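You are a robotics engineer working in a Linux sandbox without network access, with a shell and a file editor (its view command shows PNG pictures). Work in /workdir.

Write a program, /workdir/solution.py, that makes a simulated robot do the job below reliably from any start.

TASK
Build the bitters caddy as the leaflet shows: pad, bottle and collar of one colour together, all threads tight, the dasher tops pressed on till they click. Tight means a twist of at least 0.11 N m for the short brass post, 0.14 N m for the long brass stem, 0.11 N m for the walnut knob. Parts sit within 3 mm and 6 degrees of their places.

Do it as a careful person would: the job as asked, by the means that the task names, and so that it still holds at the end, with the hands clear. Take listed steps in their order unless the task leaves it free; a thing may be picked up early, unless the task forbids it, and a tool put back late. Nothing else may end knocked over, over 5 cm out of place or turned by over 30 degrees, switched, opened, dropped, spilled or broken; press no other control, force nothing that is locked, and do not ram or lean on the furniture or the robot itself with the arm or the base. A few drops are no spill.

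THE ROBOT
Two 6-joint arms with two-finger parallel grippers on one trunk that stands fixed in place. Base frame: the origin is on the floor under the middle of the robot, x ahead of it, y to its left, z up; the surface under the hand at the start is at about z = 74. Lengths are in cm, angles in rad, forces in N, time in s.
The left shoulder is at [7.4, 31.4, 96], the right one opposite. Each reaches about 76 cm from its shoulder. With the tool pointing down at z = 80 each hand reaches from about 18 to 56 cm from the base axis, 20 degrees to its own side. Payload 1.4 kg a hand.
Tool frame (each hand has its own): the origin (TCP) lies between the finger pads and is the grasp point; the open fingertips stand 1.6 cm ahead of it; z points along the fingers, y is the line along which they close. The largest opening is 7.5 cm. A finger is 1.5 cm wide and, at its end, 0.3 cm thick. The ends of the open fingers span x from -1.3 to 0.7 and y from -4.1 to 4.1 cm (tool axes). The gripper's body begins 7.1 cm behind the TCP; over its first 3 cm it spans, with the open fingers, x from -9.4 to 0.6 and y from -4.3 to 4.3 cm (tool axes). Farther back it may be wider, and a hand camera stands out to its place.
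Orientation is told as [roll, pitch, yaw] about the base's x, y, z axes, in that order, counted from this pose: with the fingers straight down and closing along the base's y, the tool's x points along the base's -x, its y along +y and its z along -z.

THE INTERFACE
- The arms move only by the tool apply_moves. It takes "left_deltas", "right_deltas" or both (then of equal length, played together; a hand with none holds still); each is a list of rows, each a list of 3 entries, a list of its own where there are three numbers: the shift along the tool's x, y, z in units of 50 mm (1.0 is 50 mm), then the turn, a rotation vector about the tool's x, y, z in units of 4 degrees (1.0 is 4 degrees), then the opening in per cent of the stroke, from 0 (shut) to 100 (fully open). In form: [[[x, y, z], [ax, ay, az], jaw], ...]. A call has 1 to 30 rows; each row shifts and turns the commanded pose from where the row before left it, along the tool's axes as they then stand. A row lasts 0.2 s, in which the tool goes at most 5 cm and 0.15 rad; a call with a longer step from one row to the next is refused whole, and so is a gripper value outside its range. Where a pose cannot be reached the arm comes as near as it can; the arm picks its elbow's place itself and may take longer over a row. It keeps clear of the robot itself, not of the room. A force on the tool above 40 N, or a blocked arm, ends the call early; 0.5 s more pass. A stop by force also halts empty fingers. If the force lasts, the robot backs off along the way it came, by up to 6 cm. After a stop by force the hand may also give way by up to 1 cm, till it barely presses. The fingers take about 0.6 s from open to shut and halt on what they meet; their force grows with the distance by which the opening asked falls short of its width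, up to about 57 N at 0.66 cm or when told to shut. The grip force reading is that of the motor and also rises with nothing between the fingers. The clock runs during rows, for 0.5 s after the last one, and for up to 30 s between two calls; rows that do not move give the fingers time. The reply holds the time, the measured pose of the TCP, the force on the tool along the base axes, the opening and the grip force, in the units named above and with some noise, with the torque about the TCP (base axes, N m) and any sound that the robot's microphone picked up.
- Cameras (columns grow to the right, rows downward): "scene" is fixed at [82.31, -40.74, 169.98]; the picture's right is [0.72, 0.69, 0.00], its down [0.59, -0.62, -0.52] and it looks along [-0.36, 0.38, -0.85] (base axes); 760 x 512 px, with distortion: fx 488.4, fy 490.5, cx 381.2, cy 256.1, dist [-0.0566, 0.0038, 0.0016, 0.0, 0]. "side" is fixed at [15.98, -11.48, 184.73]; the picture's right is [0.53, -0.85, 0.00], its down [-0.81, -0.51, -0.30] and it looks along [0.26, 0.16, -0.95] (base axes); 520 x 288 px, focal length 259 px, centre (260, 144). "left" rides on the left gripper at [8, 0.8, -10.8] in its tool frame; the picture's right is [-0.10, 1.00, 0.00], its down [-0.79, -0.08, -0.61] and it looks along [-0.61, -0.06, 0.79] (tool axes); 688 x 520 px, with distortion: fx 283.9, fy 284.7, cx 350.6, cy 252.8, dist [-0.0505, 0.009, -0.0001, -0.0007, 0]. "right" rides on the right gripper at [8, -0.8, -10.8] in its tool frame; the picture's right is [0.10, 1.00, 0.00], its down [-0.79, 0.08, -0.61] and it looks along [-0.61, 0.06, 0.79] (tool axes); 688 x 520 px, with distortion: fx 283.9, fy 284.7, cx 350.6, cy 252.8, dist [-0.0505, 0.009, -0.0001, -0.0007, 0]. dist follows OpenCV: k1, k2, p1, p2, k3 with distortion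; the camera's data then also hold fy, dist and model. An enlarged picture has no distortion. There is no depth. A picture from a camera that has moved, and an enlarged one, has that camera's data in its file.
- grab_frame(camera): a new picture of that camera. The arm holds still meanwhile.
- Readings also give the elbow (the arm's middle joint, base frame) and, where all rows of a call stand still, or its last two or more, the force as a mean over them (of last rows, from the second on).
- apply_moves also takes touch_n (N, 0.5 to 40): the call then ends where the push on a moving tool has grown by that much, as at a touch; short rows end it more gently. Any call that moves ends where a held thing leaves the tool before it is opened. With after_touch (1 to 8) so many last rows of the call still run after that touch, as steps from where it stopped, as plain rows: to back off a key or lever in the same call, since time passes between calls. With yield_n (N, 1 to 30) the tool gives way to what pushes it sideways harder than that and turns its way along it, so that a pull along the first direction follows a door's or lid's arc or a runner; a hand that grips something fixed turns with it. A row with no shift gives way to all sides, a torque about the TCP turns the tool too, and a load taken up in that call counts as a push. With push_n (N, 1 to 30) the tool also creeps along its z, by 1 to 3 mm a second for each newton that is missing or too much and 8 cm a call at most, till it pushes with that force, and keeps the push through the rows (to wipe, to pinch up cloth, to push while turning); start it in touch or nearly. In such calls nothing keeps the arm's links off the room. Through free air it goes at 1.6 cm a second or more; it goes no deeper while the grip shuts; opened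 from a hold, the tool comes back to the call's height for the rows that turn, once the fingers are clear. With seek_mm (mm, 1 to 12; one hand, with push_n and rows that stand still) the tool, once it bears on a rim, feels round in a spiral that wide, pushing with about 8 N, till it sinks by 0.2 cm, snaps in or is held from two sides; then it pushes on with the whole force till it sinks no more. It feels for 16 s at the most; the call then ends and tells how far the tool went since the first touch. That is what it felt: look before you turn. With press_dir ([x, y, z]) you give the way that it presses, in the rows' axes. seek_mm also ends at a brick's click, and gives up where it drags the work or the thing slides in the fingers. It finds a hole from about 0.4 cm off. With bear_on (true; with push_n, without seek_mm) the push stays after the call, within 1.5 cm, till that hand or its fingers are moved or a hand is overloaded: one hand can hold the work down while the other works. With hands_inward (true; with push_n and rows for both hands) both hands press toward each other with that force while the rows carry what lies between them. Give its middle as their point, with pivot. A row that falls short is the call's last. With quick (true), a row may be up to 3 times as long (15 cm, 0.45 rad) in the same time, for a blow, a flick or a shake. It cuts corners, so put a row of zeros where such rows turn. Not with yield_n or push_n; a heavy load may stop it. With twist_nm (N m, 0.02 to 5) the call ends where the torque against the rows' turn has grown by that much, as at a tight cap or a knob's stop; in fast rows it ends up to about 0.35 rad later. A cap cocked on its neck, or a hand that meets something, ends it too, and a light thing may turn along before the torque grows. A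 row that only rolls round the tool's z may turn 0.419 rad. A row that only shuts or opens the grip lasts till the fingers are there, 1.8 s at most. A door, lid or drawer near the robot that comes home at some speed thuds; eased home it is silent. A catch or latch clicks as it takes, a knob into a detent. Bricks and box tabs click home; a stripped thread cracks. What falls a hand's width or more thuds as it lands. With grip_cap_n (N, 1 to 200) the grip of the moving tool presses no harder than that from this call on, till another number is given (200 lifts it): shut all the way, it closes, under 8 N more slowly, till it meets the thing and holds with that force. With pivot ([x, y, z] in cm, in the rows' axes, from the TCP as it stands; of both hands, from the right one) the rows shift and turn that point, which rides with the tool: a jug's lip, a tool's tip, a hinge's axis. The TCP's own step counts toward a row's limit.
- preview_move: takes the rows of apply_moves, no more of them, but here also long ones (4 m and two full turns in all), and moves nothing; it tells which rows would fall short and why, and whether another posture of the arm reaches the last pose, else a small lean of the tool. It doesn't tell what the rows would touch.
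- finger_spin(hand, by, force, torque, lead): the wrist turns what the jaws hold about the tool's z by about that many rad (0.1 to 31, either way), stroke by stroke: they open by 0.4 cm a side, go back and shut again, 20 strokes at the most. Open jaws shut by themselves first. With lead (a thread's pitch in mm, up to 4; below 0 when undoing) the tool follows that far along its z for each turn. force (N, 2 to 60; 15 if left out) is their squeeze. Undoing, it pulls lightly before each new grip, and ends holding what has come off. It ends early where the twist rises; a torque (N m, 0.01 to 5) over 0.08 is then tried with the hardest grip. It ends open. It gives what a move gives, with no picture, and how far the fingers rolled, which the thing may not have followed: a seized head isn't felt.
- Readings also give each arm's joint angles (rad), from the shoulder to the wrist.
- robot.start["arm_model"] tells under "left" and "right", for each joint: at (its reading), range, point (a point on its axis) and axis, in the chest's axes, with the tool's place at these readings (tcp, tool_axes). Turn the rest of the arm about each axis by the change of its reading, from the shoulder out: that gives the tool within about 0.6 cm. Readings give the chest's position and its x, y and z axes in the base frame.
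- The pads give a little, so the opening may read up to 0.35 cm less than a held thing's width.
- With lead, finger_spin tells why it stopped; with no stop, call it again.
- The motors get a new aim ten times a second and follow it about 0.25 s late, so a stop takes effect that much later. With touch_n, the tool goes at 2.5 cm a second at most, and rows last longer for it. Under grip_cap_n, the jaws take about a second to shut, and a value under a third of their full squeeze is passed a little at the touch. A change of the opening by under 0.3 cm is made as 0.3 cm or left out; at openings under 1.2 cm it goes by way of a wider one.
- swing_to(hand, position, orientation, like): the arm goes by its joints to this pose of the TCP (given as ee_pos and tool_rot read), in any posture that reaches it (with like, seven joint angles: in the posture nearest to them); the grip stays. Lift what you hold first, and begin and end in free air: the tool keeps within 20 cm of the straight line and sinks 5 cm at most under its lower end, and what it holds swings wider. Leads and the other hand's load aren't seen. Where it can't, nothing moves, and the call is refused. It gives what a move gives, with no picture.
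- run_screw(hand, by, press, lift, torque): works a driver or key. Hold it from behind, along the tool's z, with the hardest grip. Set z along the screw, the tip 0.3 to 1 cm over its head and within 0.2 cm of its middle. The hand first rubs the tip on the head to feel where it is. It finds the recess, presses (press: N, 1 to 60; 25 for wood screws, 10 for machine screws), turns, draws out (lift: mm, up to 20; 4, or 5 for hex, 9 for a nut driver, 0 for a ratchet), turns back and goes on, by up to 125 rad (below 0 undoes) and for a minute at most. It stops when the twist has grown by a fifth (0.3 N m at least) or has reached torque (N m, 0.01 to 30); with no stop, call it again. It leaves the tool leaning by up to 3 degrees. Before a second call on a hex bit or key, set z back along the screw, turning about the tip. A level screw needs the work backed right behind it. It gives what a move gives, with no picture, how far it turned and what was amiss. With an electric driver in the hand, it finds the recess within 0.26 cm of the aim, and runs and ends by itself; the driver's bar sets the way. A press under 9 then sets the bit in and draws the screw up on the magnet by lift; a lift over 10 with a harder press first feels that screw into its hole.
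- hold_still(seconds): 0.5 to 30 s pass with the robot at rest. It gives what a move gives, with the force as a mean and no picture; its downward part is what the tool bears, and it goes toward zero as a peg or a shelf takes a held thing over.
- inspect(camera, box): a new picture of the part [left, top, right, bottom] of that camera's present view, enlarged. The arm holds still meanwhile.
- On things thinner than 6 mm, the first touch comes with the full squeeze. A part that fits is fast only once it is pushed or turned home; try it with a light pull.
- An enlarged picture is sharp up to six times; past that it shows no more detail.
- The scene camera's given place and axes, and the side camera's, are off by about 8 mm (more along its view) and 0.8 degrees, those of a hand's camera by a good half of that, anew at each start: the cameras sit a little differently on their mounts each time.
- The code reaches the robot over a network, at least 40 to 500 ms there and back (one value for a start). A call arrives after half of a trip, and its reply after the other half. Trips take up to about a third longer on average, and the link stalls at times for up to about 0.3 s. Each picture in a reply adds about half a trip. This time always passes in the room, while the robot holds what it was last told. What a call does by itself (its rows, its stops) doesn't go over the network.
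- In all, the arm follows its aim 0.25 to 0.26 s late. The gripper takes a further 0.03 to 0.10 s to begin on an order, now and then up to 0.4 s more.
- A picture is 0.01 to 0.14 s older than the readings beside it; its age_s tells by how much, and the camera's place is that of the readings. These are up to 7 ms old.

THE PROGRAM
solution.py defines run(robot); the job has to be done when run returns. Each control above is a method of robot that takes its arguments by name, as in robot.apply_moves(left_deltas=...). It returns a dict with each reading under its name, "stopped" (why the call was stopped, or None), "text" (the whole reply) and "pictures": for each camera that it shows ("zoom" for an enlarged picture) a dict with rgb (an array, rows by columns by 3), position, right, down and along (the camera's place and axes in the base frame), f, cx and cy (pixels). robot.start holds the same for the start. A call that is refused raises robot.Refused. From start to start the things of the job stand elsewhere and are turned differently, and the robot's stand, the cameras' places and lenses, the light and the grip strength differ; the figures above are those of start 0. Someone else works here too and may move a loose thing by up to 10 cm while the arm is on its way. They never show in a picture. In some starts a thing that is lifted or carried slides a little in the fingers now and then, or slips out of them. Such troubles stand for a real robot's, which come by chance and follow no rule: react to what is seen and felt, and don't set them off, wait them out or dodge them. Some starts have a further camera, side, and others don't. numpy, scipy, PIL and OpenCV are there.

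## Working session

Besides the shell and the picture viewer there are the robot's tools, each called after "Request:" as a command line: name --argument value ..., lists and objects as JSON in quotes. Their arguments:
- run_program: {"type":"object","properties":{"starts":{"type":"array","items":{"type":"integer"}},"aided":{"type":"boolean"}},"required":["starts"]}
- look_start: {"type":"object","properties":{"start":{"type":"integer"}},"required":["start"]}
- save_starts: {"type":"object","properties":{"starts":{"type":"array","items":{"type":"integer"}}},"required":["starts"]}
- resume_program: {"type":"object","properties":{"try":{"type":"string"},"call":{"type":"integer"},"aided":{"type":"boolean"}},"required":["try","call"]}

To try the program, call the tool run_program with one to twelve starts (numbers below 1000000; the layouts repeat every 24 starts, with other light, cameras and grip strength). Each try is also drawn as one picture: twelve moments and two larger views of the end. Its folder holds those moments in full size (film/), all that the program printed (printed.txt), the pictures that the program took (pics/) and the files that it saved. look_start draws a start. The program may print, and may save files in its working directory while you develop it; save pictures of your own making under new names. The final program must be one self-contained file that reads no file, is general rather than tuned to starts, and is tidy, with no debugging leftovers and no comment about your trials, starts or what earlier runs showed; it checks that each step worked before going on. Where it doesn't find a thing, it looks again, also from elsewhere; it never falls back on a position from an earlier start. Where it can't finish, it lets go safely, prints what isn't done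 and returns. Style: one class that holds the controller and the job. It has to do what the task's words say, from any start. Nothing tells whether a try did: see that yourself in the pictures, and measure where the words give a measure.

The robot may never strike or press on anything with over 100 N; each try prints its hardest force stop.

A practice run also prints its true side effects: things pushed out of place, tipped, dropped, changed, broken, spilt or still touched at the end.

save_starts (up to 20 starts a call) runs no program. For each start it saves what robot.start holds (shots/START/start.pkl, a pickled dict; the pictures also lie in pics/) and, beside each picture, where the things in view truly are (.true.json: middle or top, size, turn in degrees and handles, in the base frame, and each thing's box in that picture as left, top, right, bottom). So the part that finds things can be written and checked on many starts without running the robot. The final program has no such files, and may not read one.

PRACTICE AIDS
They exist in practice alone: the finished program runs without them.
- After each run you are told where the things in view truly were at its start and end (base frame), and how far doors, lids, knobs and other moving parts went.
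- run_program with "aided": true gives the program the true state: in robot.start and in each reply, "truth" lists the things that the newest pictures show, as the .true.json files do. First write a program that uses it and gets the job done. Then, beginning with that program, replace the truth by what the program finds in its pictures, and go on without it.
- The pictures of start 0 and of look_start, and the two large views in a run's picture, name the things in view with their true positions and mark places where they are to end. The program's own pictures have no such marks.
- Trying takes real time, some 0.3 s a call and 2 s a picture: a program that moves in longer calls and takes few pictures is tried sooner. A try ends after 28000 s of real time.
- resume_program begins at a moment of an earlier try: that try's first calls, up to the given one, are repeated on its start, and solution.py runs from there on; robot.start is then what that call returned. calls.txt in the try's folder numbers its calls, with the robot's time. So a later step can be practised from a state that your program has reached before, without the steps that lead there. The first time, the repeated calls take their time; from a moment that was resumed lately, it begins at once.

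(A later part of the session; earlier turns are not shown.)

```bash
cd /workdir; cat src/40_sight.py src/50_setup.py src/55_finding.py
```

```text
    # ---- Sight ----

    @staticmethod
    def camera_pose(picture):
        axes = np.column_stack([picture["right"], picture["down"], picture["along"]])
        return pose(picture["position"], Rotation.from_matrix(axes).as_rotvec())

    def look(self, arm, points, margin):
        """An enlarged picture of these points, with a margin in cm, from the hand's camera."""
        lens = Record(pose=self.tool(arm) @ arm.mount, focus=arm.lens["f"], centre=[arm.lens["cx"], arm.lens["cy"]])
        pixels = project(lens, points)
        border = margin * lens.focus / norm(points.mean(0) - lens.pose[:3, 3])
        half = np.array(arm.size) * np.clip(((np.ptp(pixels, axis=0) / 2 + border) / arm.size).max(), 1 / 12, 0.5)
        middle = np.clip((pixels.min(0) + pixels.max(0)) / 2, half, arm.size - half)
        box = np.r_[middle - half, middle + half].round().astype(int).tolist()
        picture = self.robot.inspect(camera=arm.name, box=box)["pictures"]["zoom"]
        arm.joints = joints_for(arm.read, self.camera_pose(picture) @ inv(arm.read_mount), arm.joints)[0]
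        return Record(pose=self.tool(arm) @ arm.mount, focus=picture["f"], rgb=picture["rgb"], arm=arm,
                      centre=np.array([picture["cx"], picture["cy"]]) - 0.5, fields={},
                      image=cv2.GaussianBlur(picture["rgb"].astype(np.float32), (0, 0), 0.8),
                      hand=Record(shape=hand_shape(round(arm.width, 1)).without_camera, pose=self.tool(arm)))

    @staticmethod
    def tinted(shot, colour):
        """One where the picture has this colour (or everywhere, for no colour), and zero elsewhere."""
        if colour is None:
            return np.ones(shot.image.shape[:2], np.float32)
        hue, spread, saturation = HUES[colour]
        hsv = cv2.cvtColor(shot.image / 255, cv2.COLOR_RGB2HSV)
        return np.float32((abs((hsv[..., 0] - hue + 180) % 360 - 180) < spread) & (hsv[..., 1] > saturation)
                          & (hsv[..., 2] > 0.1))

    def outline(self, shot, shape, frame, count, covers=()):
        """Points on the edges of a shape, or a group, that the picture should show, their pixels and normals."""
        if hasattr(shape, "members"):
            group = [Record(shape=part.shape, pose=frame @ part.place) for part in shape.members]
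            return [np.vstack(column) for column in zip(*(
                self.outline(shot, one.shape, one.pose, int(count * min(one.shape.radius / 8, 1)),
                             [other for other in [*covers, *group] if other is not one]) for one in group))]
        eye = moved(inv(frame), [shot.pose[:3, 3]])[0]
        starts, ends, one, other = shape.edges.transpose(1, 0, 2)
        facing = ((eye - starts) * one).sum(1) > 0, ((eye - starts) * other).sum(1) > 0
        shown = (facing[0] != facing[1]) | ((one * other).sum(1) < 0.93) & (facing[0] | (len(shape.holes) > 0))
        points, ways = along_edges(starts[shown], ends[shown], count)
        seen = ~hidden(shape, points, eye)
        points, ways = moved(frame, points[seen]), ways[seen] @ frame[:3, :3].T
        pixels, seen = project(shot, points), in_view(shot, points, covers)
        normals = (project(shot, points + 0.01 * ways) - pixels)[:, ::-1] * [1, -1]
        return points[seen], pixels[seen], normals[seen] / norm(normals[seen], axis=1, keepdims=True)

    def scan(self, shot, shape, frame, shifts, step, covers=()):
        """How well the shape's outline matches the picture's edges at each of these shifts."""
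        points, _, normals = self.outline(shot, shape, frame, 200, covers)
        if len(points) < 20:
            return np.zeros(len(shifts))
        blur = max(1, round(0.6 * step * shot.focus / norm(frame[:3, 3] - shot.pose[:3, 3])))
        if blur not in shot.fields:
            smooth = cv2.GaussianBlur(shot.image, (0, 0), blur)
            slopes = (cv2.Scharr(smooth, -1, 1, 0) + 1j * cv2.Scharr(smooth, -1, 0, 1)) * blur / 32
            field = (slopes ** 2).sum(2) / ((abs(slopes) ** 2).sum(2) + 30)
            shot.fields[blur] = np.dstack([field.real, field.imag]).astype(np.float32)
        doubled = (normals @ [1, 1j]) ** 2
        found = sample(shot.fields[blur], project(shot, points + shifts[:, None]))
        return (found[..., 0] @ doubled.real + found[..., 1] @ doubled.imag) / len(points)

    @staticmethod
    def edge_offsets(shot, pixels, normals, reach):
        """How far along each normal the likeliest edge lies, and how clear it is."""
        steps = np.arange(-reach - 1, reach + 1.01, 0.5)
        lines, sideways = pixels[:, None] + steps[:, None] * normals[:, None], (normals[:, ::-1] * [1, -1])[:, None]
        levels = np.mean([sample(shot.image, lines + side * sideways) for side in (-3, -1.5, 0, 1.5, 3)], 0)
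        slopes = norm(levels[:, 2:] - levels[:, :-2], axis=2)
        before, here, after, steps = slopes[:, :-2], slopes[:, 1:-1], slopes[:, 2:], steps[2:-2]
        clear = here ** 2 / (here ** 2 + 25) * (here >= before) * (here >= after)
        best = np.arange(len(pixels)), (clear * here ** 0.3 * np.exp(-0.8 * (steps / reach) ** 2)).argmax(1)
        fine = 0.25 * (before - after)[best] / np.minimum((before - 2 * here + after)[best], -1e-6)
        return steps[best[1]] + fine.clip(-0.25, 0.25), clear[best]

    def fit(self, shot, shape, frame, doubt, covers=(), about=None, start=None, reaches=(6, 4, 2.5, 1.5)):
        """The pose at which the shape's edges lie on the picture's, and the share of them that do.

        The frame is the pose expected, and doubt its six spreads, along the axes of the frame "about".
        """
        about = pose(frame[:3, 3]) if about is None else about
        change = np.zeros(6) if start is None else difference(np.eye(4), inv(about) @ start @ inv(frame) @ about)
        firmness = np.diag(np.array(doubt, float) ** -2)
        for reach in reaches:
            now = about @ pose(change[:3], change[3:]) @ inv(about) @ frame
            points, pixels, normals = self.outline(shot, shape, now, 500, covers)
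            if len(points) < 25:
                return frame, 0
            offsets, clear = self.edge_offsets(shot, pixels, normals, reach)
            nudged = change + 1e-4 * np.eye(6)
            nudged = moved(about @ pose(nudged[:, :3], nudged[:, 3:]) @ inv(about) @ frame @ inv(now), points)
            slopes = ((project(shot, nudged) - pixels) * normals).sum(2) / 1e-4
            step = np.zeros(6)
            for softness in np.geomspace(reach, max(0.4, reach / 5), 6):
                weighted = slopes * 0.5 * clear / (1 + ((offsets - step @ slopes) / softness) ** 2)
                step = np.linalg.solve(weighted @ slopes.T + firmness, weighted @ offsets - firmness @ change)
            change += step
        share = np.mean((abs(offsets - step @ slopes) < 0.9) * clear)
        return about @ pose(change[:3], change[3:]) @ inv(about) @ frame, share

    def locate(self, shot, shape, frame, span, doubt, covers=(), about=None, plane=None):
        """Like fit, after a search up to span away: across the view, or along the two axes of a plane."""
        step = max(span / 25, 2.5 * norm(frame[:3, 3] - shot.pose[:3, 3]) / shot.focus)
        shifts = grid(*[np.arange(-span, span + step / 2, step)] * 2) @ (shot.pose[:3, :2].T if plane is None else plane)
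        scores = self.scan(shot, shape, frame, shifts, step, covers) * (1 - 0.1 * (norm(shifts, axis=1) / span) ** 2)
        return max((self.fit(shot, shape, frame, doubt, covers, about, pose(shifts[best]) @ frame)
                    for best in itertools.islice(peaks(scores, shifts, 2.5 * step), 3)), key=lambda found: found[1])

    def known(self, *ignored):
        return [part for part in self.parts if part.pose is not None and all(part is not one for one in ignored)]

    def compare(self, shot, part, frame, span, doubt):
        """How surely the picture shows the part near a pose (about 1 if plainly), and the pose that it shows."""
        covers = [shot.hand, *self.known(part)]
        frame, share = self.locate(shot, part.shape, frame, span, doubt, covers,
                                   pose(moved(frame, [part.shape.middle])[0]), np.eye(3)[:2])
        core = moved(frame, part.shape.cloud * [0.8, 0.8, 1])
        core = np.vstack([core[:1], core[in_view(shot, core, covers)]])
        filled = sample(cv2.dilate(self.tinted(shot, part.colour), np.ones((7, 7))), project(shot, core)).mean()
        needed = 0.3 if part.colour != "brass" else 0.9 if lies(frame) else 0.01 if part.on else 0.5
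        return share / KINDS[part.kind].clear * min(1, (filled + 0.01) / needed), frame

    def sight_caddy(self, shot, span=0.7, turns=(0,)):
        """Corrects the pose of all that is built so far, as one thing, and tells whether the picture shows it."""
        caddy = Record(members=[part for part in self.parts if part.done])
        covers, plane = [shot.hand, *self.known(*caddy.members)], np.eye(3)[:2]
        doubt, about = [span, span, 0.25, 0.01, 0.01, 0.05], pose(self.base.pose[:3, 3] + 5 * Z)
        seen, share = self.fit(shot, caddy, self.base.pose, doubt, covers, about, reaches=(9, 6, 4, 2.5, 1.5))
        for turn in turns:
            if share < 0.55:
                found = self.locate(shot, caddy, self.base.pose @ spin(Z, turn), span, doubt, covers, about, plane)
                seen, share = max((seen, share), found, key=lambda one: one[1])
        self._sure = share
        if share > 0.35:
            shift = seen @ inv(self.base.pose)
            for part in self.known():
                part.pose = seen @ part.place if part.done else shift @ part.pose if part.on else part.pose
        return share > 0.35

    def view(self, arm, point, distance, turn=0.0, lean=0.0, lowest=TRAY + 4):
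        """Takes the camera to see a point clear of the fingers, as near to this turn and lean as can be."""
        extras = grid(np.arange(8) * 0.12, [0, 0.3, 0.6], [0, 0.12, 0.24])
        spots = arm.mount[:3, 3] + np.outer(distance * (1 - extras[:, 2]), [-0.27, 0, 0.963])
        tools = aimed(point, self.bearing(arm, point) + turn * (1 - extras[:, 1]), lean + extras[:, 0], spots)
        joints, costs = self.rate(arm, tools, STROKE, self.obstacles(arm), lowest)
        costs += extras @ [3, 3, 6]
        if np.isfinite(costs.min()):
            self.travel(arm, joints[costs.argmin()])
        return np.isfinite(costs.min())

    @staticmethod
    def bearing(arm, point):
        return np.arctan2(point[1] - arm.shoulder[1], point[0] - arm.shoulder[0])

    # ---- Calibration ----

    def sight_fingers(self, arm):
        """Finds where the camera sits on the hand from the fingertips in its picture."""
        tips = hand_shape(round(arm.width, 2), True)
        shot = self.look(arm, moved(self.tool(arm), tips.cloud), 1.3)
        seen, share = max((self.locate(shot, tips, pose(shot.pose[:3, 2] * depth) @ shot.hand.pose, 1.3,
                                       [0.5] * 3 + [0.004] * 3) for depth in np.arange(-1, 1.1, 0.4)),
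                          key=lambda found: found[1])
        if share > 0.3:
            arm.mount = arm.finger_mount = inv(seen) @ shot.pose
        return share > 0.3

    def pads_in(self, shot):
        """The base's rough pose from its blue, green and red pads, or None."""
        colours = list(POCKETS)[:3]
        pads = np.array([(*POCKETS[colour], 1.4) for colour in colours])
        corners = (pads - pads.mean(0)) @ [1, 1j, 0]
        spots = []
        for colour in colours:
            _, _, stats, middles = cv2.connectedComponentsWithStats(self.tinted(shot, colour).astype(np.uint8))
            spots.append([middles[n] for n in np.argsort(-stats[:, 4])[:7] if n and stats[n, 4] > 60])
        least, rough, chosen = 1, None, None
        for pixels in itertools.product(*spots):
            rays = np.c_[(pixels - shot.centre) / shot.focus, np.ones(3)] @ shot.pose[:3, :3].T
            flat = (shot.pose[:3, 3] + rays * (TABLE + 1.4 - shot.pose[2, 3]) / rays[:, 2:]) @ [1, 1j, 0]
            ratios = (flat - flat.mean()) / corners
            misfit = ratios.std() / 0.25 + abs(abs(ratios.mean()) - 1) / 0.6
            if misfit < least:
                middle = flat.mean() - ratios.mean() * (pads.mean(0) @ [1, 1j, 0])
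                least, chosen = misfit, pixels
                rough = pose([middle.real, middle.imag, TABLE], Z * np.angle(ratios.mean()))
        if rough is None:
            return None
        change = least_squares(lambda x: np.append(project(shot, moved(rough @ pose(x[:3], x[3:]), pads)) - chosen,
                                                   x[3:5] * 40), np.zeros(6)).x
        return rough @ pose(change[:3], change[3:])

    def sight_base(self, arm, point, distance, turn, lean, margin, lowest=TRAY + 6):
        """Looks for the empty base near a point, and keeps the view for the calibration."""
        if not self.view(arm, point, distance, turn, lean, lowest):
            return False
        shot = self.look(arm, point + grid([-7, 7], [-7, 7], [0]), margin)
        rough = self.pads_in(shot)
        if rough is None:
            return False
        seen, share = self.fit(shot, SHAPES["base"], rough, [2] * 3 + [0.1] * 3, [shot.hand],
                               reaches=(14, 9, 6, 4, 2.5, 1.5))
        if share < 0.5:
            return False
        if self.base.pose is None:
            self.base.pose = seen
        elif len(arm.views) > 2 and arm.views[-1][2] == self.stands and norm(difference(seen, self.base.pose) * [1, 1, 0, 0, 0, 15]) > 2:
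            self.stands += 1
        arm.views.append((arm.joints, inv(shot.pose) @ seen, self.stands))
        self.calibrate()
        return True

    def calibrate(self):
        """Fits joint offsets, foot and camera of both arms, and the base's stands, to all views of the base."""
        spreads = np.r_[0.02, 0.02, 0.02, 0.06, 0.06, 0.06, 1, 1, 1, 0.008, 0.008, 0.008, 0.06, 0.06, 0.06]

        def model(arm, x):
            chain = Record(**vars(arm.read))
            chain.rest, chain.foot = chain.rest - x[:6], pose(x[6:9]) @ chain.foot
            return chain, pose(x[12:], x[9:12]) @ arm.finger_mount

        def stand(x):
            flat = x[30:].reshape(-1, 3)
            return pose(flat * [1, 1, 0] + TABLE * Z, flat * Z)

        def misfits(x):
            rows = [x[:30] / np.tile(spreads, 2)]
            for arm, own in zip(self.arms, (x[:15], x[15:30])):
                chain, mount = model(arm, own)
                if arm.views:
                    joints, seen, stands = map(np.array, zip(*arm.views))
                    rows.append(difference(stand(x)[stands], kinematics(chain, joints)[0] @ mount @ seen)
                                / ([0.04] * 3 + [0.003] * 3))
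            return np.concatenate(rows, axis=None)

        guess = np.zeros(33 + 3 * self.stands)
        for arm in self.arms:
            for joints, seen, number in arm.views:
                seen = kinematics(arm.true, joints)[0] @ arm.mount @ seen
                guess[30 + 3 * number:33 + 3 * number] = *seen[:2, 3], np.arctan2(seen[1, 0], seen[0, 0])
        result = least_squares(misfits, guess, loss="soft_l1", f_scale=2, x_scale="jac", max_nfev=25)
        for arm, own in zip(self.arms, (result.x[:15], result.x[15:30])):
            arm.true, arm.mount = model(arm, own)
        self.base.pose = stand(result.x)[-1]
        return result

    # ---- Getting ready ----

    def find_base(self, arm):
        near = [] if self.base.pose is None else [self.base.pose[:2, 3]]
        for at in [*near, (47, 6), (36, 0), (52, 18), (52, -8), (38, 15), (38, -15), (60, 5)]:
            if any(self.sight_base(arm, np.r_[at, TABLE + 2], 36, turn, 0.15, 20, TABLE + 14) for turn in (0, 0.5)):
                return
        raise RuntimeError("the base isn't to be found")

    def get_to_know(self, arm, views):
        """Calibrates an arm on the base from these (distance, turn, lean) views."""
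        self.park(self.other(arm))
        if not arm.views:
            for at, opening in (((30, 17), 4), ((30, 17), 6), ((24, 25), 3), ((35, 8), 5)):
                self.go(arm, aimed([at[0], at[1] * arm.side, 93], -0.5 * arm.side, 0, Z))
                self.grip(arm, opening)
                if self.sight_fingers(arm):
                    break
            self.grip(arm, STROKE)
        self.find_base(arm)
        for distance, turn, lean in views:
            self.sight_base(arm, self.base.pose[:3, 3] + 2 * Z, distance, turn, lean, 3 if len(arm.views) > 1 else 6)

    def slide_base(self, arm):
        """Pinches the wall between two pockets and slides the base to where both hands can work upright."""
        yaw = np.arctan2(self.base.pose[1, 0], self.base.pose[0, 0])
        target = pose([*WORK, TABLE], Z * (yaw - yaw % (np.pi / 2) + np.pi / 4))
        walls, headings, leans = grid(np.arange(4) * np.pi / 2, [0, np.pi], np.arange(7) * 0.1).T
        holds = spin(Z, walls) @ aimed([-4.1, 0, 1.3], headings, leans, [0.35, 0, 1.6])
        things = self.obstacles(arm, self.base)
        joints, costs = self.rate(arm, pose(3 * Z) @ self.base.pose @ holds, STROKE, things)
        best = np.argmin(costs + self.rate(arm, target @ holds, STROKE, things)[1] + leans)
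        self.travel(arm, joints[best])
        self.settle(arm)
        if not self.sight_caddy(self.look(arm, moved(self.base.pose, self.base.shape.cloud), 1), 1.5):
            return
        self.line(arm, self.base.pose @ holds[best])
        self.grip(arm, 0)
        end = target @ holds[best]
        for _ in range(3):
            way = difference(self.tool(arm), end)[:3]
            if not 3.5 < arm.width < 4.8 or norm(way) < 1:
                break
            self.line(arm, end, 0.2, force=8 * way / norm(way))
            arm.goal = arm.joints
        self.follow(arm, [arm.goal] * 3)
        if arm.width > 3.5:
            self.base.pose = self.tool(arm) @ inv(holds[best])
        self.stands += 1
        self.grip(arm, STROKE)
        self.line(arm, pose(3 * Z) @ self.tool(arm))

    def prepare(self):
        self.get_to_know(self.left, [(28, 0.6, 0.3), (28, -0.6, 0.5)])
        for _ in range(4):
            if norm(self.base.pose[:2, 3] - WORK) < 2.5:
                break
            self.slide_base(self.left)
            self.find_base(self.left)
        views = [(25, 0, 0), (27, 1.3, 0), (27, -1.3, 0), (24, 0, 0.65), (24, 0.7, 0.35), (24, -0.7, 0.35)]
        for arm in self.arms:
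            self.get_to_know(arm, views)


    # ---- Finding the parts ----

    def likely_places(self, shot, part, lying):
        """The poses at which the part might rest in the picture, likeliest first."""
        shape = part.shape
        rests = spin(Z, np.arange(15 if part.kind == "plate" else 1) * np.pi / 30)
        if lying:
            rests = spin(Z, np.arange(32) * np.pi / 16) @ on_its_side(shape)
        tinted = cv2.blur(self.tinted(shot, part.colour), (41, 41))
        shifts, rows = grid(*[np.arange(-14, 14) / 4] * 2, [0]), [np.zeros((0, 5))]
        for tile in grid(np.arange(21, 70, 7), np.arange(-63, 71, 7), [TRAY - 0.25]):
            kept = shifts[sample(tinted, project(shot, tile + shifts + moved(rests[0], [shape.middle])))[:, 0] > 0.05]
            if len(kept):
                scores = np.array([self.scan(shot, shape, pose(tile) @ rest, kept, 0.25, [shot.hand]) for rest in rests])
                rows.append(np.c_[scores.max(0), scores.argmax(0), tile + kept])
        rows = np.vstack(rows)
        for best in itertools.islice(peaks(rows[:, 0], rows[:, 2:], 1.5), 30):
            yield pose(rows[best, 2:]) @ rests[int(rows[best, 1])]

    def room_for(self, part, frame):
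        return self.clearance(part.shape, frame[None], self.known(part), 0)[0] > -0.2

    def sightings(self, shot, part, lying):
        """How sure it is that the part rests at a pose, with that pose, for the likeliest that no other part takes."""
        def shown(frame):
            return self.room_for(part, frame) * in_view(shot, moved(frame, part.shape.cloud), covers).mean()

        covers = [shot.hand, *self.known(part)]
        places = (frame for frame in self.likely_places(shot, part, lying) if shown(frame) > 0.6)
        for frame in itertools.islice(places, 5):
            sure, frame = self.compare(shot, part, frame, 1.3, [1, 1, 0.3, 0.008, 0.008, 0.1])
            yield sure * min(1, shown(frame) / 0.9), frame

    def recognise(self, shots, part, least, fallen):
        """Gives a missing part the pose that the pictures show best, if they show it well enough."""
        found = [(least, None)]
        for lying, shot in itertools.product((False, True)[:1 + (fallen and part.kind not in ("plate", "collar"))], shots):
            found += self.sightings(shot, part, lying)
            if max(sure for sure, _ in found) > 0.95:
                break
        part.pose = max(found, key=lambda one: one[0])[1]

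    def overview(self, at, turn):
        """A list with a wide picture of the table round a place, or an empty one if no hand can take it."""
        arm = self.left if at[1] > WORK[1] else self.right
        self.park(self.other(arm))
        point = np.r_[at, TRAY + 1]
        if not self.view(arm, point, 36, turn, 0, TRAY + 14):
            return []
        return [self.look(arm, point + grid([-9, 9], [-9, 9], [0]), 4)]

    def survey(self):
        """Looks the table over, and knows the parts by the pictures, the most telling kinds first."""
        shots = [shot for at in LOOKOUTS for shot in self.overview(at, 0)]
        for part in sorted(self.parts[1:], key=lambda part: list(KINDS).index(part.kind)):
            if part.pose is None:
                self.recognise(shots, part, 0.7, part.colour == "brass")

    def find(self, part):
        """Looks for a part from ever more sides, beginning where it was last seen."""
        places = sorted([*LOOKOUTS, (50, 3), (28, -12), (28, 14)], key=lambda at: norm(at - part.last_seen))
        around = part.last_seen + [(0, 0), (0, 9), (0, -9), (8, 0), (-8, 0)]
        for turn, least in ((0, 0.85), (0.7, 0.7), (-0.7, 0.6)):
            shots = []
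            for at in [*around.clip([27, -55], [60, 60]), *places]:
                if part.pose is None:
                    shots += self.overview(at, turn)
                    self.recognise(shots[-1:], part, least, True)
        if part.pose is None:
            raise RuntimeError(f"the {part.name} isn't to be found")

    def find_caddy(self, arm):
        """Looks for what is built so far from further off, in case it has been pushed or turned."""
        for turn in (0, 0.8, -0.8):
            point = self.base.pose[:3, 3] + 4 * Z
            if self.view(arm, point, 38, turn, 0, TABLE + 22):
                shot = self.look(arm, point + grid([-8, 8], [-8, 8], [0]), 10)
                if self.sight_caddy(shot, 11, sorted(np.arange(-7, 8) * 0.1, key=abs)):
                    return
        raise RuntimeError("the caddy isn't to be found")

    @staticmethod
    def lose(part):
        part.last_seen, part.pose, part.on, part.done = part.pose[:2, 3], None, False, False
```

```bash
cd /workdir; cat src/60_handling.py src/70_job.py
```

```text
    # ---- Handling ----

    def sight(self, shot, part, span, doubt, least):
        """Corrects the pose of a part that isn't held, and tells whether the picture shows it."""
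        sure, seen = self.compare(shot, part, part.pose, span, doubt)
        if sure > least:
            part.pose = seen
        return sure > least

    def sight_loose(self, shot, part, span):
        if not self.sight(shot, part, span, [1, 1, 0.3, 0.01, 0.01, 0.1], 0.45 if part.colour in POCKETS else 0.6):
            self.lose(part)
            raise RuntimeError(f"the {part.name} isn't where it was")

    def sight_held(self, shot):
        """Corrects how the part sits in the fingers, in which it may have slid or swung."""
        arm, part, tool = shot.arm, shot.arm.held, shot.hand.pose
        doubt = [0.3, 0.04, 0.2, 0.006, 0.06, 0.06 if part.kind == "plate" else 0.006]
        best, grasp = 0, arm.grasp
        for swing, span in [(0, 0.6)] + [(swing, 1.5) for swing in (0, 0.15, -0.15, 0.3, -0.3, 0.5, -0.5)]:
            if best < 0.85:
                seen, share = self.locate(shot, part.shape, tool @ pose(PAD, swing * Y) @ pose(-PAD) @ arm.grasp, span,
                                          doubt, [shot.hand], tool @ pose(PAD), tool[:3, [0, 2]].T)
                if share / KINDS[part.kind].clear > max(best + 0.03, 0.4):
                    best, grasp = share / KINDS[part.kind].clear, inv(tool) @ seen
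        self._s = best
        arm.grasp, part.pose = grasp, tool @ grasp

    def best_hold(self, arm, part, opening, leans):
        """The hand's best pose in the part's frame, with one of these leans against the part's axis."""
        headings = np.arange(4) * np.pi / 2 if part.kind == "plate" else np.arange(24) * np.pi / 12
        offsets = [0, -0.8, -1.6] if lies(part.pose) and part.colour == "brass" else [0]
        headings, leans, offsets = grid(headings, leans, offsets).T
        points = np.outer(KINDS[part.kind].hold + offsets, Z) + 0.15 * part.pose[2, :3] * lies(part.pose)
        tools = part.pose @ aimed(points, headings, leans, PAD)
        kept = tools[:, 2, 2] < -0.55
        tools, things = tools[kept], self.obstacles(arm, part)
        floor = moved(part.pose, part.shape.cloud)[:, 2].min() - 0.35
        costs = sum(self.rate(arm, pose(rise * Z) @ tools, opening, things, floor)[1] for rise in (0, 4))
        costs += (2 * np.arccos(-tools[:, 2, 2].clip(-1)) + 2 * abs(tools[:, 2, 1]) - 0.5 * offsets[kept]
                  + 0.2 * norm(difference(self.tool(arm), tools)[:, 3:], axis=1))
        if not np.isfinite(costs).any():
            raise RuntimeError(f"the hand can't get at the {part.name}")
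        return inv(part.pose) @ tools[costs.argmin()]

    def take_hold(self, arm, part, leans):
        """Closes the fingers on a part, after a look at it and its neighbours from just above."""
        kind = KINDS[part.kind]
        opening = round(kind.width + (1.2 if lies(part.pose) else 1.6), 1)
        self.grip(arm, opening)
        for attempt in range(5):
            hold = self.best_hold(arm, part, opening, leans)
            cloud = moved(part.pose, part.shape.cloud)
            rise = max(4, cloud[:, 2].max() + 2.5 - moved(part.pose @ hold, [PAD])[0, 2])
            hover = pose(rise * Z) @ part.pose @ hold
            way = difference(self.tool(arm), hover)
            if attempt and norm(way[:3]) < 1.5 and norm(way[3:]) < 0.2:
                break
            self.go(arm, hover)
            self.settle(arm, 0.4)
            shot = self.look(arm, cloud, 4)
            self.sight_loose(shot, part, 3)
            for other in self.known(part):
                if not other.on and in_view(shot, moved(other.pose, other.shape.cloud), [shot.hand, part]).mean() > 0.5:
                    self.sight(shot, other, 2.5, [1, 1, 0.3, 0.01, 0.01, 0.05], 0.75)
        self.line(arm, hover)
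        self.settle(arm, 0.15)
        self.sight_loose(self.look(arm, moved(part.pose, part.shape.cloud), 2.2), part, 0.7)
        self.line(arm, pose((rise - 1.5) * Z) @ part.pose @ hold)
        self.line(arm, part.pose @ hold, 0.2)
        self.settle(arm, 0.15)
        self.grip(arm, 0, kind.squeeze)
        if abs(arm.width - kind.width + 0.1) > 0.3:
            raise RuntimeError(f"the fingers missed the {part.name}")
        arm.held, arm.grasp = part, inv(self.tool(arm)) @ part.pose
        arm.grasp = pose(-Y * moved(arm.grasp, [moved(hold, [PAD])[0] * Z])[0, 1]) @ arm.grasp

    def pick(self, arm, part, leans):
        self.take_hold(arm, part, leans)
        part.on = False
        self.line(arm, pose(4.5 * Z) @ kinematics(arm.true, arm.goal)[0], 0.2)

    def let_go(self, arm):
        part = arm.held
        arm.goal = arm.joints
        self.follow(arm, [arm.goal] * 8, -Z, shake=(2, 0))
        part.pose = self.tool(arm) @ arm.grasp
        self.grip(arm, arm.width + 1.2)
        arm.held = None
        top = max(moved(one.pose, one.shape.cloud)[:, 2].max() for one in self.known() if one is part or one.on and part.on)
        self.line(arm, pose(np.clip(top + 1.5 - self.tool(arm)[2, 3], 4, 8) * Z) @ self.tool(arm), 0.25)

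    def set_down(self, arm, on_side):
        """Puts the held part on the free strip along the table's front: standing, or lying handy for standing it up."""
        part = arm.held
        self.sight_held(self.look(arm, moved(self.tool(arm) @ arm.grasp, part.shape.cloud), 1))
        closing, ahead = arm.grasp[1:3, :3]
        roll = np.arctan2(-closing[0], closing[1])
        arm.grasp = arm.grasp @ spin(Z, roll + np.pi * (ahead[:2] @ [np.cos(roll), np.sin(roll)] < 0))
        rest = on_its_side(part.shape) if on_side else np.eye(4)
        # A hand that would lean too far leaves the part slightly tipped, and it rocks upright.
        tipped = rest if on_side else spin(Y, np.clip(np.arccos(-ahead[2]) - STEEPEST, 0, 0.15))
        tipped = pose(-Z * moved(tipped, part.shape.cloud)[:, 2].min()) @ tipped
        places = grid([25, 28, 31], np.outer([1, -1], [15, 19, 24, 29, 34]).ravel(), [TABLE], np.arange(24) * np.pi / 12)
        places = pose(places[:, :3], np.outer(places[:, 3], Z))
        things, opening = [RIMS, *self.obstacles(arm)], round(arm.width + 1.2, 1)
        holds = [tipped @ inv(arm.grasp)] + [rest @ aimed(KINDS[part.kind].hold * Z, np.pi, ASKEW, PAD)] * on_side
        costs = sum(self.rate(arm, pose(rise * Z) @ places @ hold, opening, things, TABLE - 0.5)[1]
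                    for rise in (0, 4) for hold in holds)
        costs += (3 - self.clearance(part.shape, places @ rest, things, 0)) ** 2
        if not np.isfinite(costs).any():
            raise RuntimeError(f"there is no room to put the {part.name} down")
        place = places[costs.argmin()]
        self.go(arm, pose(3 * Z) @ place @ holds[0])
        self.settle(arm)
        self.line(arm, place @ holds[0], 0.15)
        self.follow(arm, [arm.goal] * 12, -3 * Z, shake=(2, 1))
        self.tell("  set down", inv(place @ tipped) @ self.tool(arm) @ arm.grasp, self.reply[arm.name + "_moment"])
        self.let_go(arm)
        part.pose = place @ rest

    def fetch(self, part):
        """Lifts a part, standing it up first if it lies, and tells which hand has it."""
        self.find(part)
        arm = self.left if part.pose[1, 3] > WORK[1] else self.right
        self.park(self.other(arm))
        if lies(part.pose):
            self.pick(arm, part, np.outer([1, -1], np.arange(4, 9) * np.pi / 12).ravel())
            self.set_down(arm, True)
            self.pick(arm, part, [ASKEW])
            self.set_down(arm, False)
        self.pick(arm, part, np.arange(10) * 0.09)
        return arm

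    # ---- Fitting ----

    def easiest_turn(self, arm, target):
        """The turn about the target's axis at which the hand best brings its part there."""
        part = arm.held
        turns = spin(Z, np.arange(4) * np.pi / 2 if part.kind == "plate" else np.arange(24) * np.pi / 12)
        things, opening = self.obstacles(arm), round(arm.width + 1.2, 1)
        stages = [np.eye(4), pose(KINDS[part.kind].hovers * Z)] + [spin(Z, -0.9)] * (part.kind in THREADS)
        costs = sum(self.rate(arm, target @ stage @ turns @ inv(arm.grasp), opening, things, TABLE)[1] for stage in stages)
        if not np.isfinite(costs).any():
            raise RuntimeError(f"there is no room to fit the {part.name}")
        return turns[costs.argmin()]

    def sight_both(self, arm, seat):
        """Corrects the poses of the held part and its host by one picture, and tells whether it shows the host."""
        part, host = arm.held, arm.held.host
        shown = np.vstack([moved(self.tool(arm) @ arm.grasp, part.shape.cloud), moved(host.pose @ seat, [-2 * Z])])
        shot = self.look(arm, shown, 3)
        self.sight_held(shot)
        if not self.sight_caddy(shot):
            return False
        play = {"bottle": [0.08, 0.08, 0.01, 0.003, 0.003, 0.001], "plate": [0.05, 0.05, 0.03, 0.002, 0.002, 0.04]}
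        if host.kind in play and self.sight(shot, host, 0.2, play[host.kind], 0.6):
            host.place = inv(self.base.pose) @ host.pose
        return True

    def line_up(self, arm):
        """Holds the part above its seat, by pictures of both. Gives the seat, turned as suits the hand."""
        part, kind, planned = arm.held, KINDS[arm.held.kind], None
        for attempt in range(5):
            if planned is None or norm(difference(planned, arm.grasp)[3:]) > 0.1:
                seat, planned = part.seat @ self.easiest_turn(arm, part.host.pose @ part.seat), arm.grasp
            hover = part.host.pose @ seat @ pose(kind.hovers * Z) @ inv(arm.grasp)
            way = difference(self.tool(arm), hover)
            if attempt and norm(way[:3]) < 0.8 and norm(way[3:]) < 0.06:
                return seat
            self.go(arm, pose(1.5 * Z) @ hover)
            self.line(arm, hover, 0.2)
            self.settle(arm)
            if not self.sight_both(arm, seat):
                self.find_caddy(arm)
        raise RuntimeError(f"the {part.name} doesn't come to rest over its seat")

    def mate(self, arm):
        """Slips the held part onto its host, wiggling it where it bears on a rim."""
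        part, kind = arm.held, KINDS[arm.held.kind]
        seat = self.line_up(arm)

        def above(height):
            return part.host.pose @ seat @ pose(height * Z) @ inv(arm.grasp)

        def height():
            return (inv(part.host.pose @ seat) @ self.tool(arm) @ arm.grasp)[2, 3]

        if part.kind == "plate":
            self.line(arm, above(6.5), 0.1)
            self.settle(arm, 0.1)
        self.line(arm, above(kind.meets + 0.45), 0.1)
        self.settle(arm)
        self.sight_both(arm, seat)
        self.line(arm, above(kind.meets + 0.35), 0.1)
        self.settle(arm, 0.07)
        self.probe(arm, seat, "near")
        self.line(arm, above(kind.meets - 0.3), 0.05)
        angles, sinks = np.arange(14) * np.pi / 6, kind.meets - kind.rests > 0.3
        for sideways in (0, 0.8, 1.6, 2.4, 3.2) if sinks else (1.2, 0):
            pushes = np.c_[sideways * np.cos(angles), sideways * np.sin(angles), [-2.5] * 14]
            self.follow(arm, [arm.goal] * 14, pushes, shake=(2, 1.5))
            self.probe(arm, seat, f"wiggle{sideways}")
            if sinks and height() < kind.meets - 0.25:
                self.line(arm, above(kind.rests), 0.1, force=-1.5 * Z, shake=(1.5, 1.5))
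                self.follow(arm, [arm.goal] * 10, -3 * Z, shake=(2, 0.5))
                break
        self.probe(arm, seat, "down")
        if height() > kind.rests + 0.25:
            raise RuntimeError(f"the {part.name} doesn't go on")
        if part.kind in THREADS:
            self.twist(arm, (self.tool(arm) @ arm.grasp)[:3, 3], 0.9)
            self.probe(arm, seat, "turned")
            arm.goal, before = arm.joints, height()
            self.follow(arm, [arm.goal] * 12, 4 * Z, shake=(2.5, 1))
            self.probe(arm, seat, "pulled")
            if height() > before + 0.45:
                raise RuntimeError(f"the {part.name} hasn't caught its thread")
        part.on = True

    def twist(self, arm, axis, angle):
        """Turns the tool clockwise about an upright axis, along the thread, and tells the torque at the end."""
        start = kinematics(arm.true, arm.goal)[0]
        angles = np.linspace(0, -angle, 13)
        tools = pose(axis + np.outer(angles, Z) * PITCH / (2 * np.pi)) @ spin(Z, angles) @ pose(-axis) @ start
        self.follow(arm, self.eased(arm, self.reach(arm, tools)[0], 1), -1.5 * Z * (angle > 0))
        return self.reply[arm.name + "_moment"][2]

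    def tighten(self, arm, part):
        """Turns a part home with an upright hand, stroke by stroke, till it resists with more than the twist asked."""
        kind, (tight, squeeze) = KINDS[part.kind], THREADS[part.kind]

        def start(rise):
            point = moved(self.base.pose @ part.place, [(kind.hold + rise) * Z])[0]
            return point, aimed(point, self.bearing(arm, point) + 1.7, 0, PAD)

        self.grip(arm, kind.width + 1.2)
        self.go(arm, start(5)[1])
        self.settle(arm)
        if not self.sight_caddy(self.look(arm, moved(part.pose, part.shape.cloud), 3)):
            self.find_caddy(arm)
            raise RuntimeError("the caddy has moved")
        free = []
        for stroke in range(int(kind.rests / 0.06) + 7):
            point, tool = start(max(0, kind.rests - 0.06 * stroke))
            self.line(arm, tool, 0.3)
            self.settle(arm)
            if stroke:  # the first stroke, with open fingers, tells the wrist's own friction
                self.grip(arm, 0, squeeze)
                if abs(arm.width - kind.width + 0.1) > 0.3:
                    self.lose(part)
                    raise RuntimeError(f"the {part.name} isn't on its thread")
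            turned = hard = 0
            while hard < 3 and (hard or turned < 3):
                step = 0.2 if hard else min(1.05, 3.15 - turned)
                twist, turned = self.twist(arm, point, step), turned + step
                self.tell("  stroke", stroke, turned, twist)
                hard = hard + 1 if stroke and twist - np.median(free) > tight + 0.04 else 0
                free += [] if hard else [twist]
            self.follow(arm, [arm.goal] * 2)
            self.grip(arm, kind.width + 1.2)
            if hard == 3:
                self.line(arm, pose(5 * Z) @ self.tool(arm), 0.3)
                return
            self.twist(arm, point, -turned)
        raise RuntimeError(f"the {part.name} doesn't get tight")

    def press(self, arm):
        """Presses the held dasher top down, ever harder, till it clicks."""
        self.heard, force = "", 3
        while "snap" not in self.heard and "click" not in self.heard and force < 36:
            self.follow(arm, [arm.goal] * 8, np.outer(np.linspace(force, force + 8, 6)[[0, 1, 2, 3, 4, 5, 5, 5]], -Z))
            force += 8
        self.tell("  press", force, self.heard, self.reply[arm.name + "_contact_force"])
        self.follow(arm, [arm.goal] * 6, np.outer(np.linspace(force, 0, 6), -Z))
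        if "snap" not in self.heard and "click" not in self.heard:
            raise RuntimeError("the dasher top doesn't click")

    # ---- The job ----

    def confirm(self, arm, part):
        """Checks in a picture that a part sits in its place, looking from other sides if it doesn't seem so."""
        seen = False
        for turn in (None, 0, 0.9, -0.9):
            cloud = moved(self.base.pose @ part.place, part.shape.cloud)
            if turn is None or self.view(arm, cloud.mean(0), 24, turn, 0.3, TABLE + 20):
                shot = self.look(arm, cloud, 3)
                if self.sight_caddy(shot) and self.sight(shot, part, 0.8, [0.3, 0.3, 0.15, 0.03, 0.03, 0.03], 0.5):
                    seen, offset = True, inv(self.base.pose @ part.place) @ part.pose
                    self.tell("  confirm", offset)
                    if norm(offset[:3, 3]) < 0.3 and offset[2, 2] > np.cos(0.08):
                        return
        if not seen:
            self.lose(part)
        elif part.kind not in (*THREADS, "dasher") or norm(offset[:2, 3]) > 0.6:
            part.on = False
        raise RuntimeError(f"the {part.name} isn't in its place")

    def install(self, part):
        """Takes one part through its step of the leaflet, from whatever state it is in."""
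        arm = next((arm for arm in self.arms if arm.held is part), None)
        if not part.on:
            arm = arm or self.fetch(part)
            self.mate(arm)
        elif arm is None:
            arm = min(self.arms, key=lambda arm: norm(self.tool(arm)[:2, 3] - WORK))
            if part.kind == "dasher":
                self.take_hold(arm, part, np.arange(10) * 0.09)
        if part.kind == "dasher":
            self.press(arm)
        if arm.held:
            self.let_go(arm)
        if part.kind in THREADS:
            self.tighten(arm, part)
        self.confirm(arm, part)
        turned = inv(self.base.pose @ part.place) @ part.pose
        part.place, part.done = part.place @ spin(Z, np.arctan2(turned[1, 0], turned[0, 0])), True

    def regain(self):
        """After a setback: sees what the hands still hold, and takes them clear."""
        for arm in self.arms:
            part = arm.held
            if part and arm.width < KINDS[part.kind].width - 0.6:
                part.pose, arm.held = self.tool(arm) @ arm.grasp, None
                self.lose(part)
            elif part and part.on:
                self.let_go(arm)
                continue
            if not arm.held and arm.opening == 0:
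                self.grip(arm, arm.width + 1.2)
            if self.tool(arm)[2, 3] < TABLE + 21:
                arm.goal = arm.joints
                self.line(arm, pose(5 * Z) @ self.tool(arm), 0.2)

    def persist(self, action, *arguments):
        for attempt in range(7):
            self.whim = 0.15 * max(0, attempt - 1)
            try:
                if attempt:
                    self.regain()
                return action(*arguments)
            except (RuntimeError, self.robot.Refused) as setback:
                print("Setback:", setback)
                self.tell("SETBACK", str(setback))
        raise RuntimeError("too many setbacks")

    def stand_back(self):
        """Puts down whatever a hand still holds, and takes both hands away."""
        for arm in self.arms:
            if arm.held:
                self.set_down(arm, arm.grasp[2, 2] > -0.5)
        for arm in self.arms:
            self.park(arm)

    def build(self):
        try:
            self.persist(self.prepare)
            self.persist(self.survey)
            for part in self.parts[1:]:
                self.persist(self.install, part)
        except RuntimeError as trouble:
            print("Giving up:", trouble)
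        try:
            self.persist(self.regain)
            self.persist(self.stand_back)
        except RuntimeError as trouble:
            print("The hands aren't clear:", trouble)
        missing = [part.name for part in self.parts if not part.done]
        print("Not done: " + ", ".join(missing) if missing else "The caddy is built.")


def run(robot):
    CaddyBuilder(robot).build()
```

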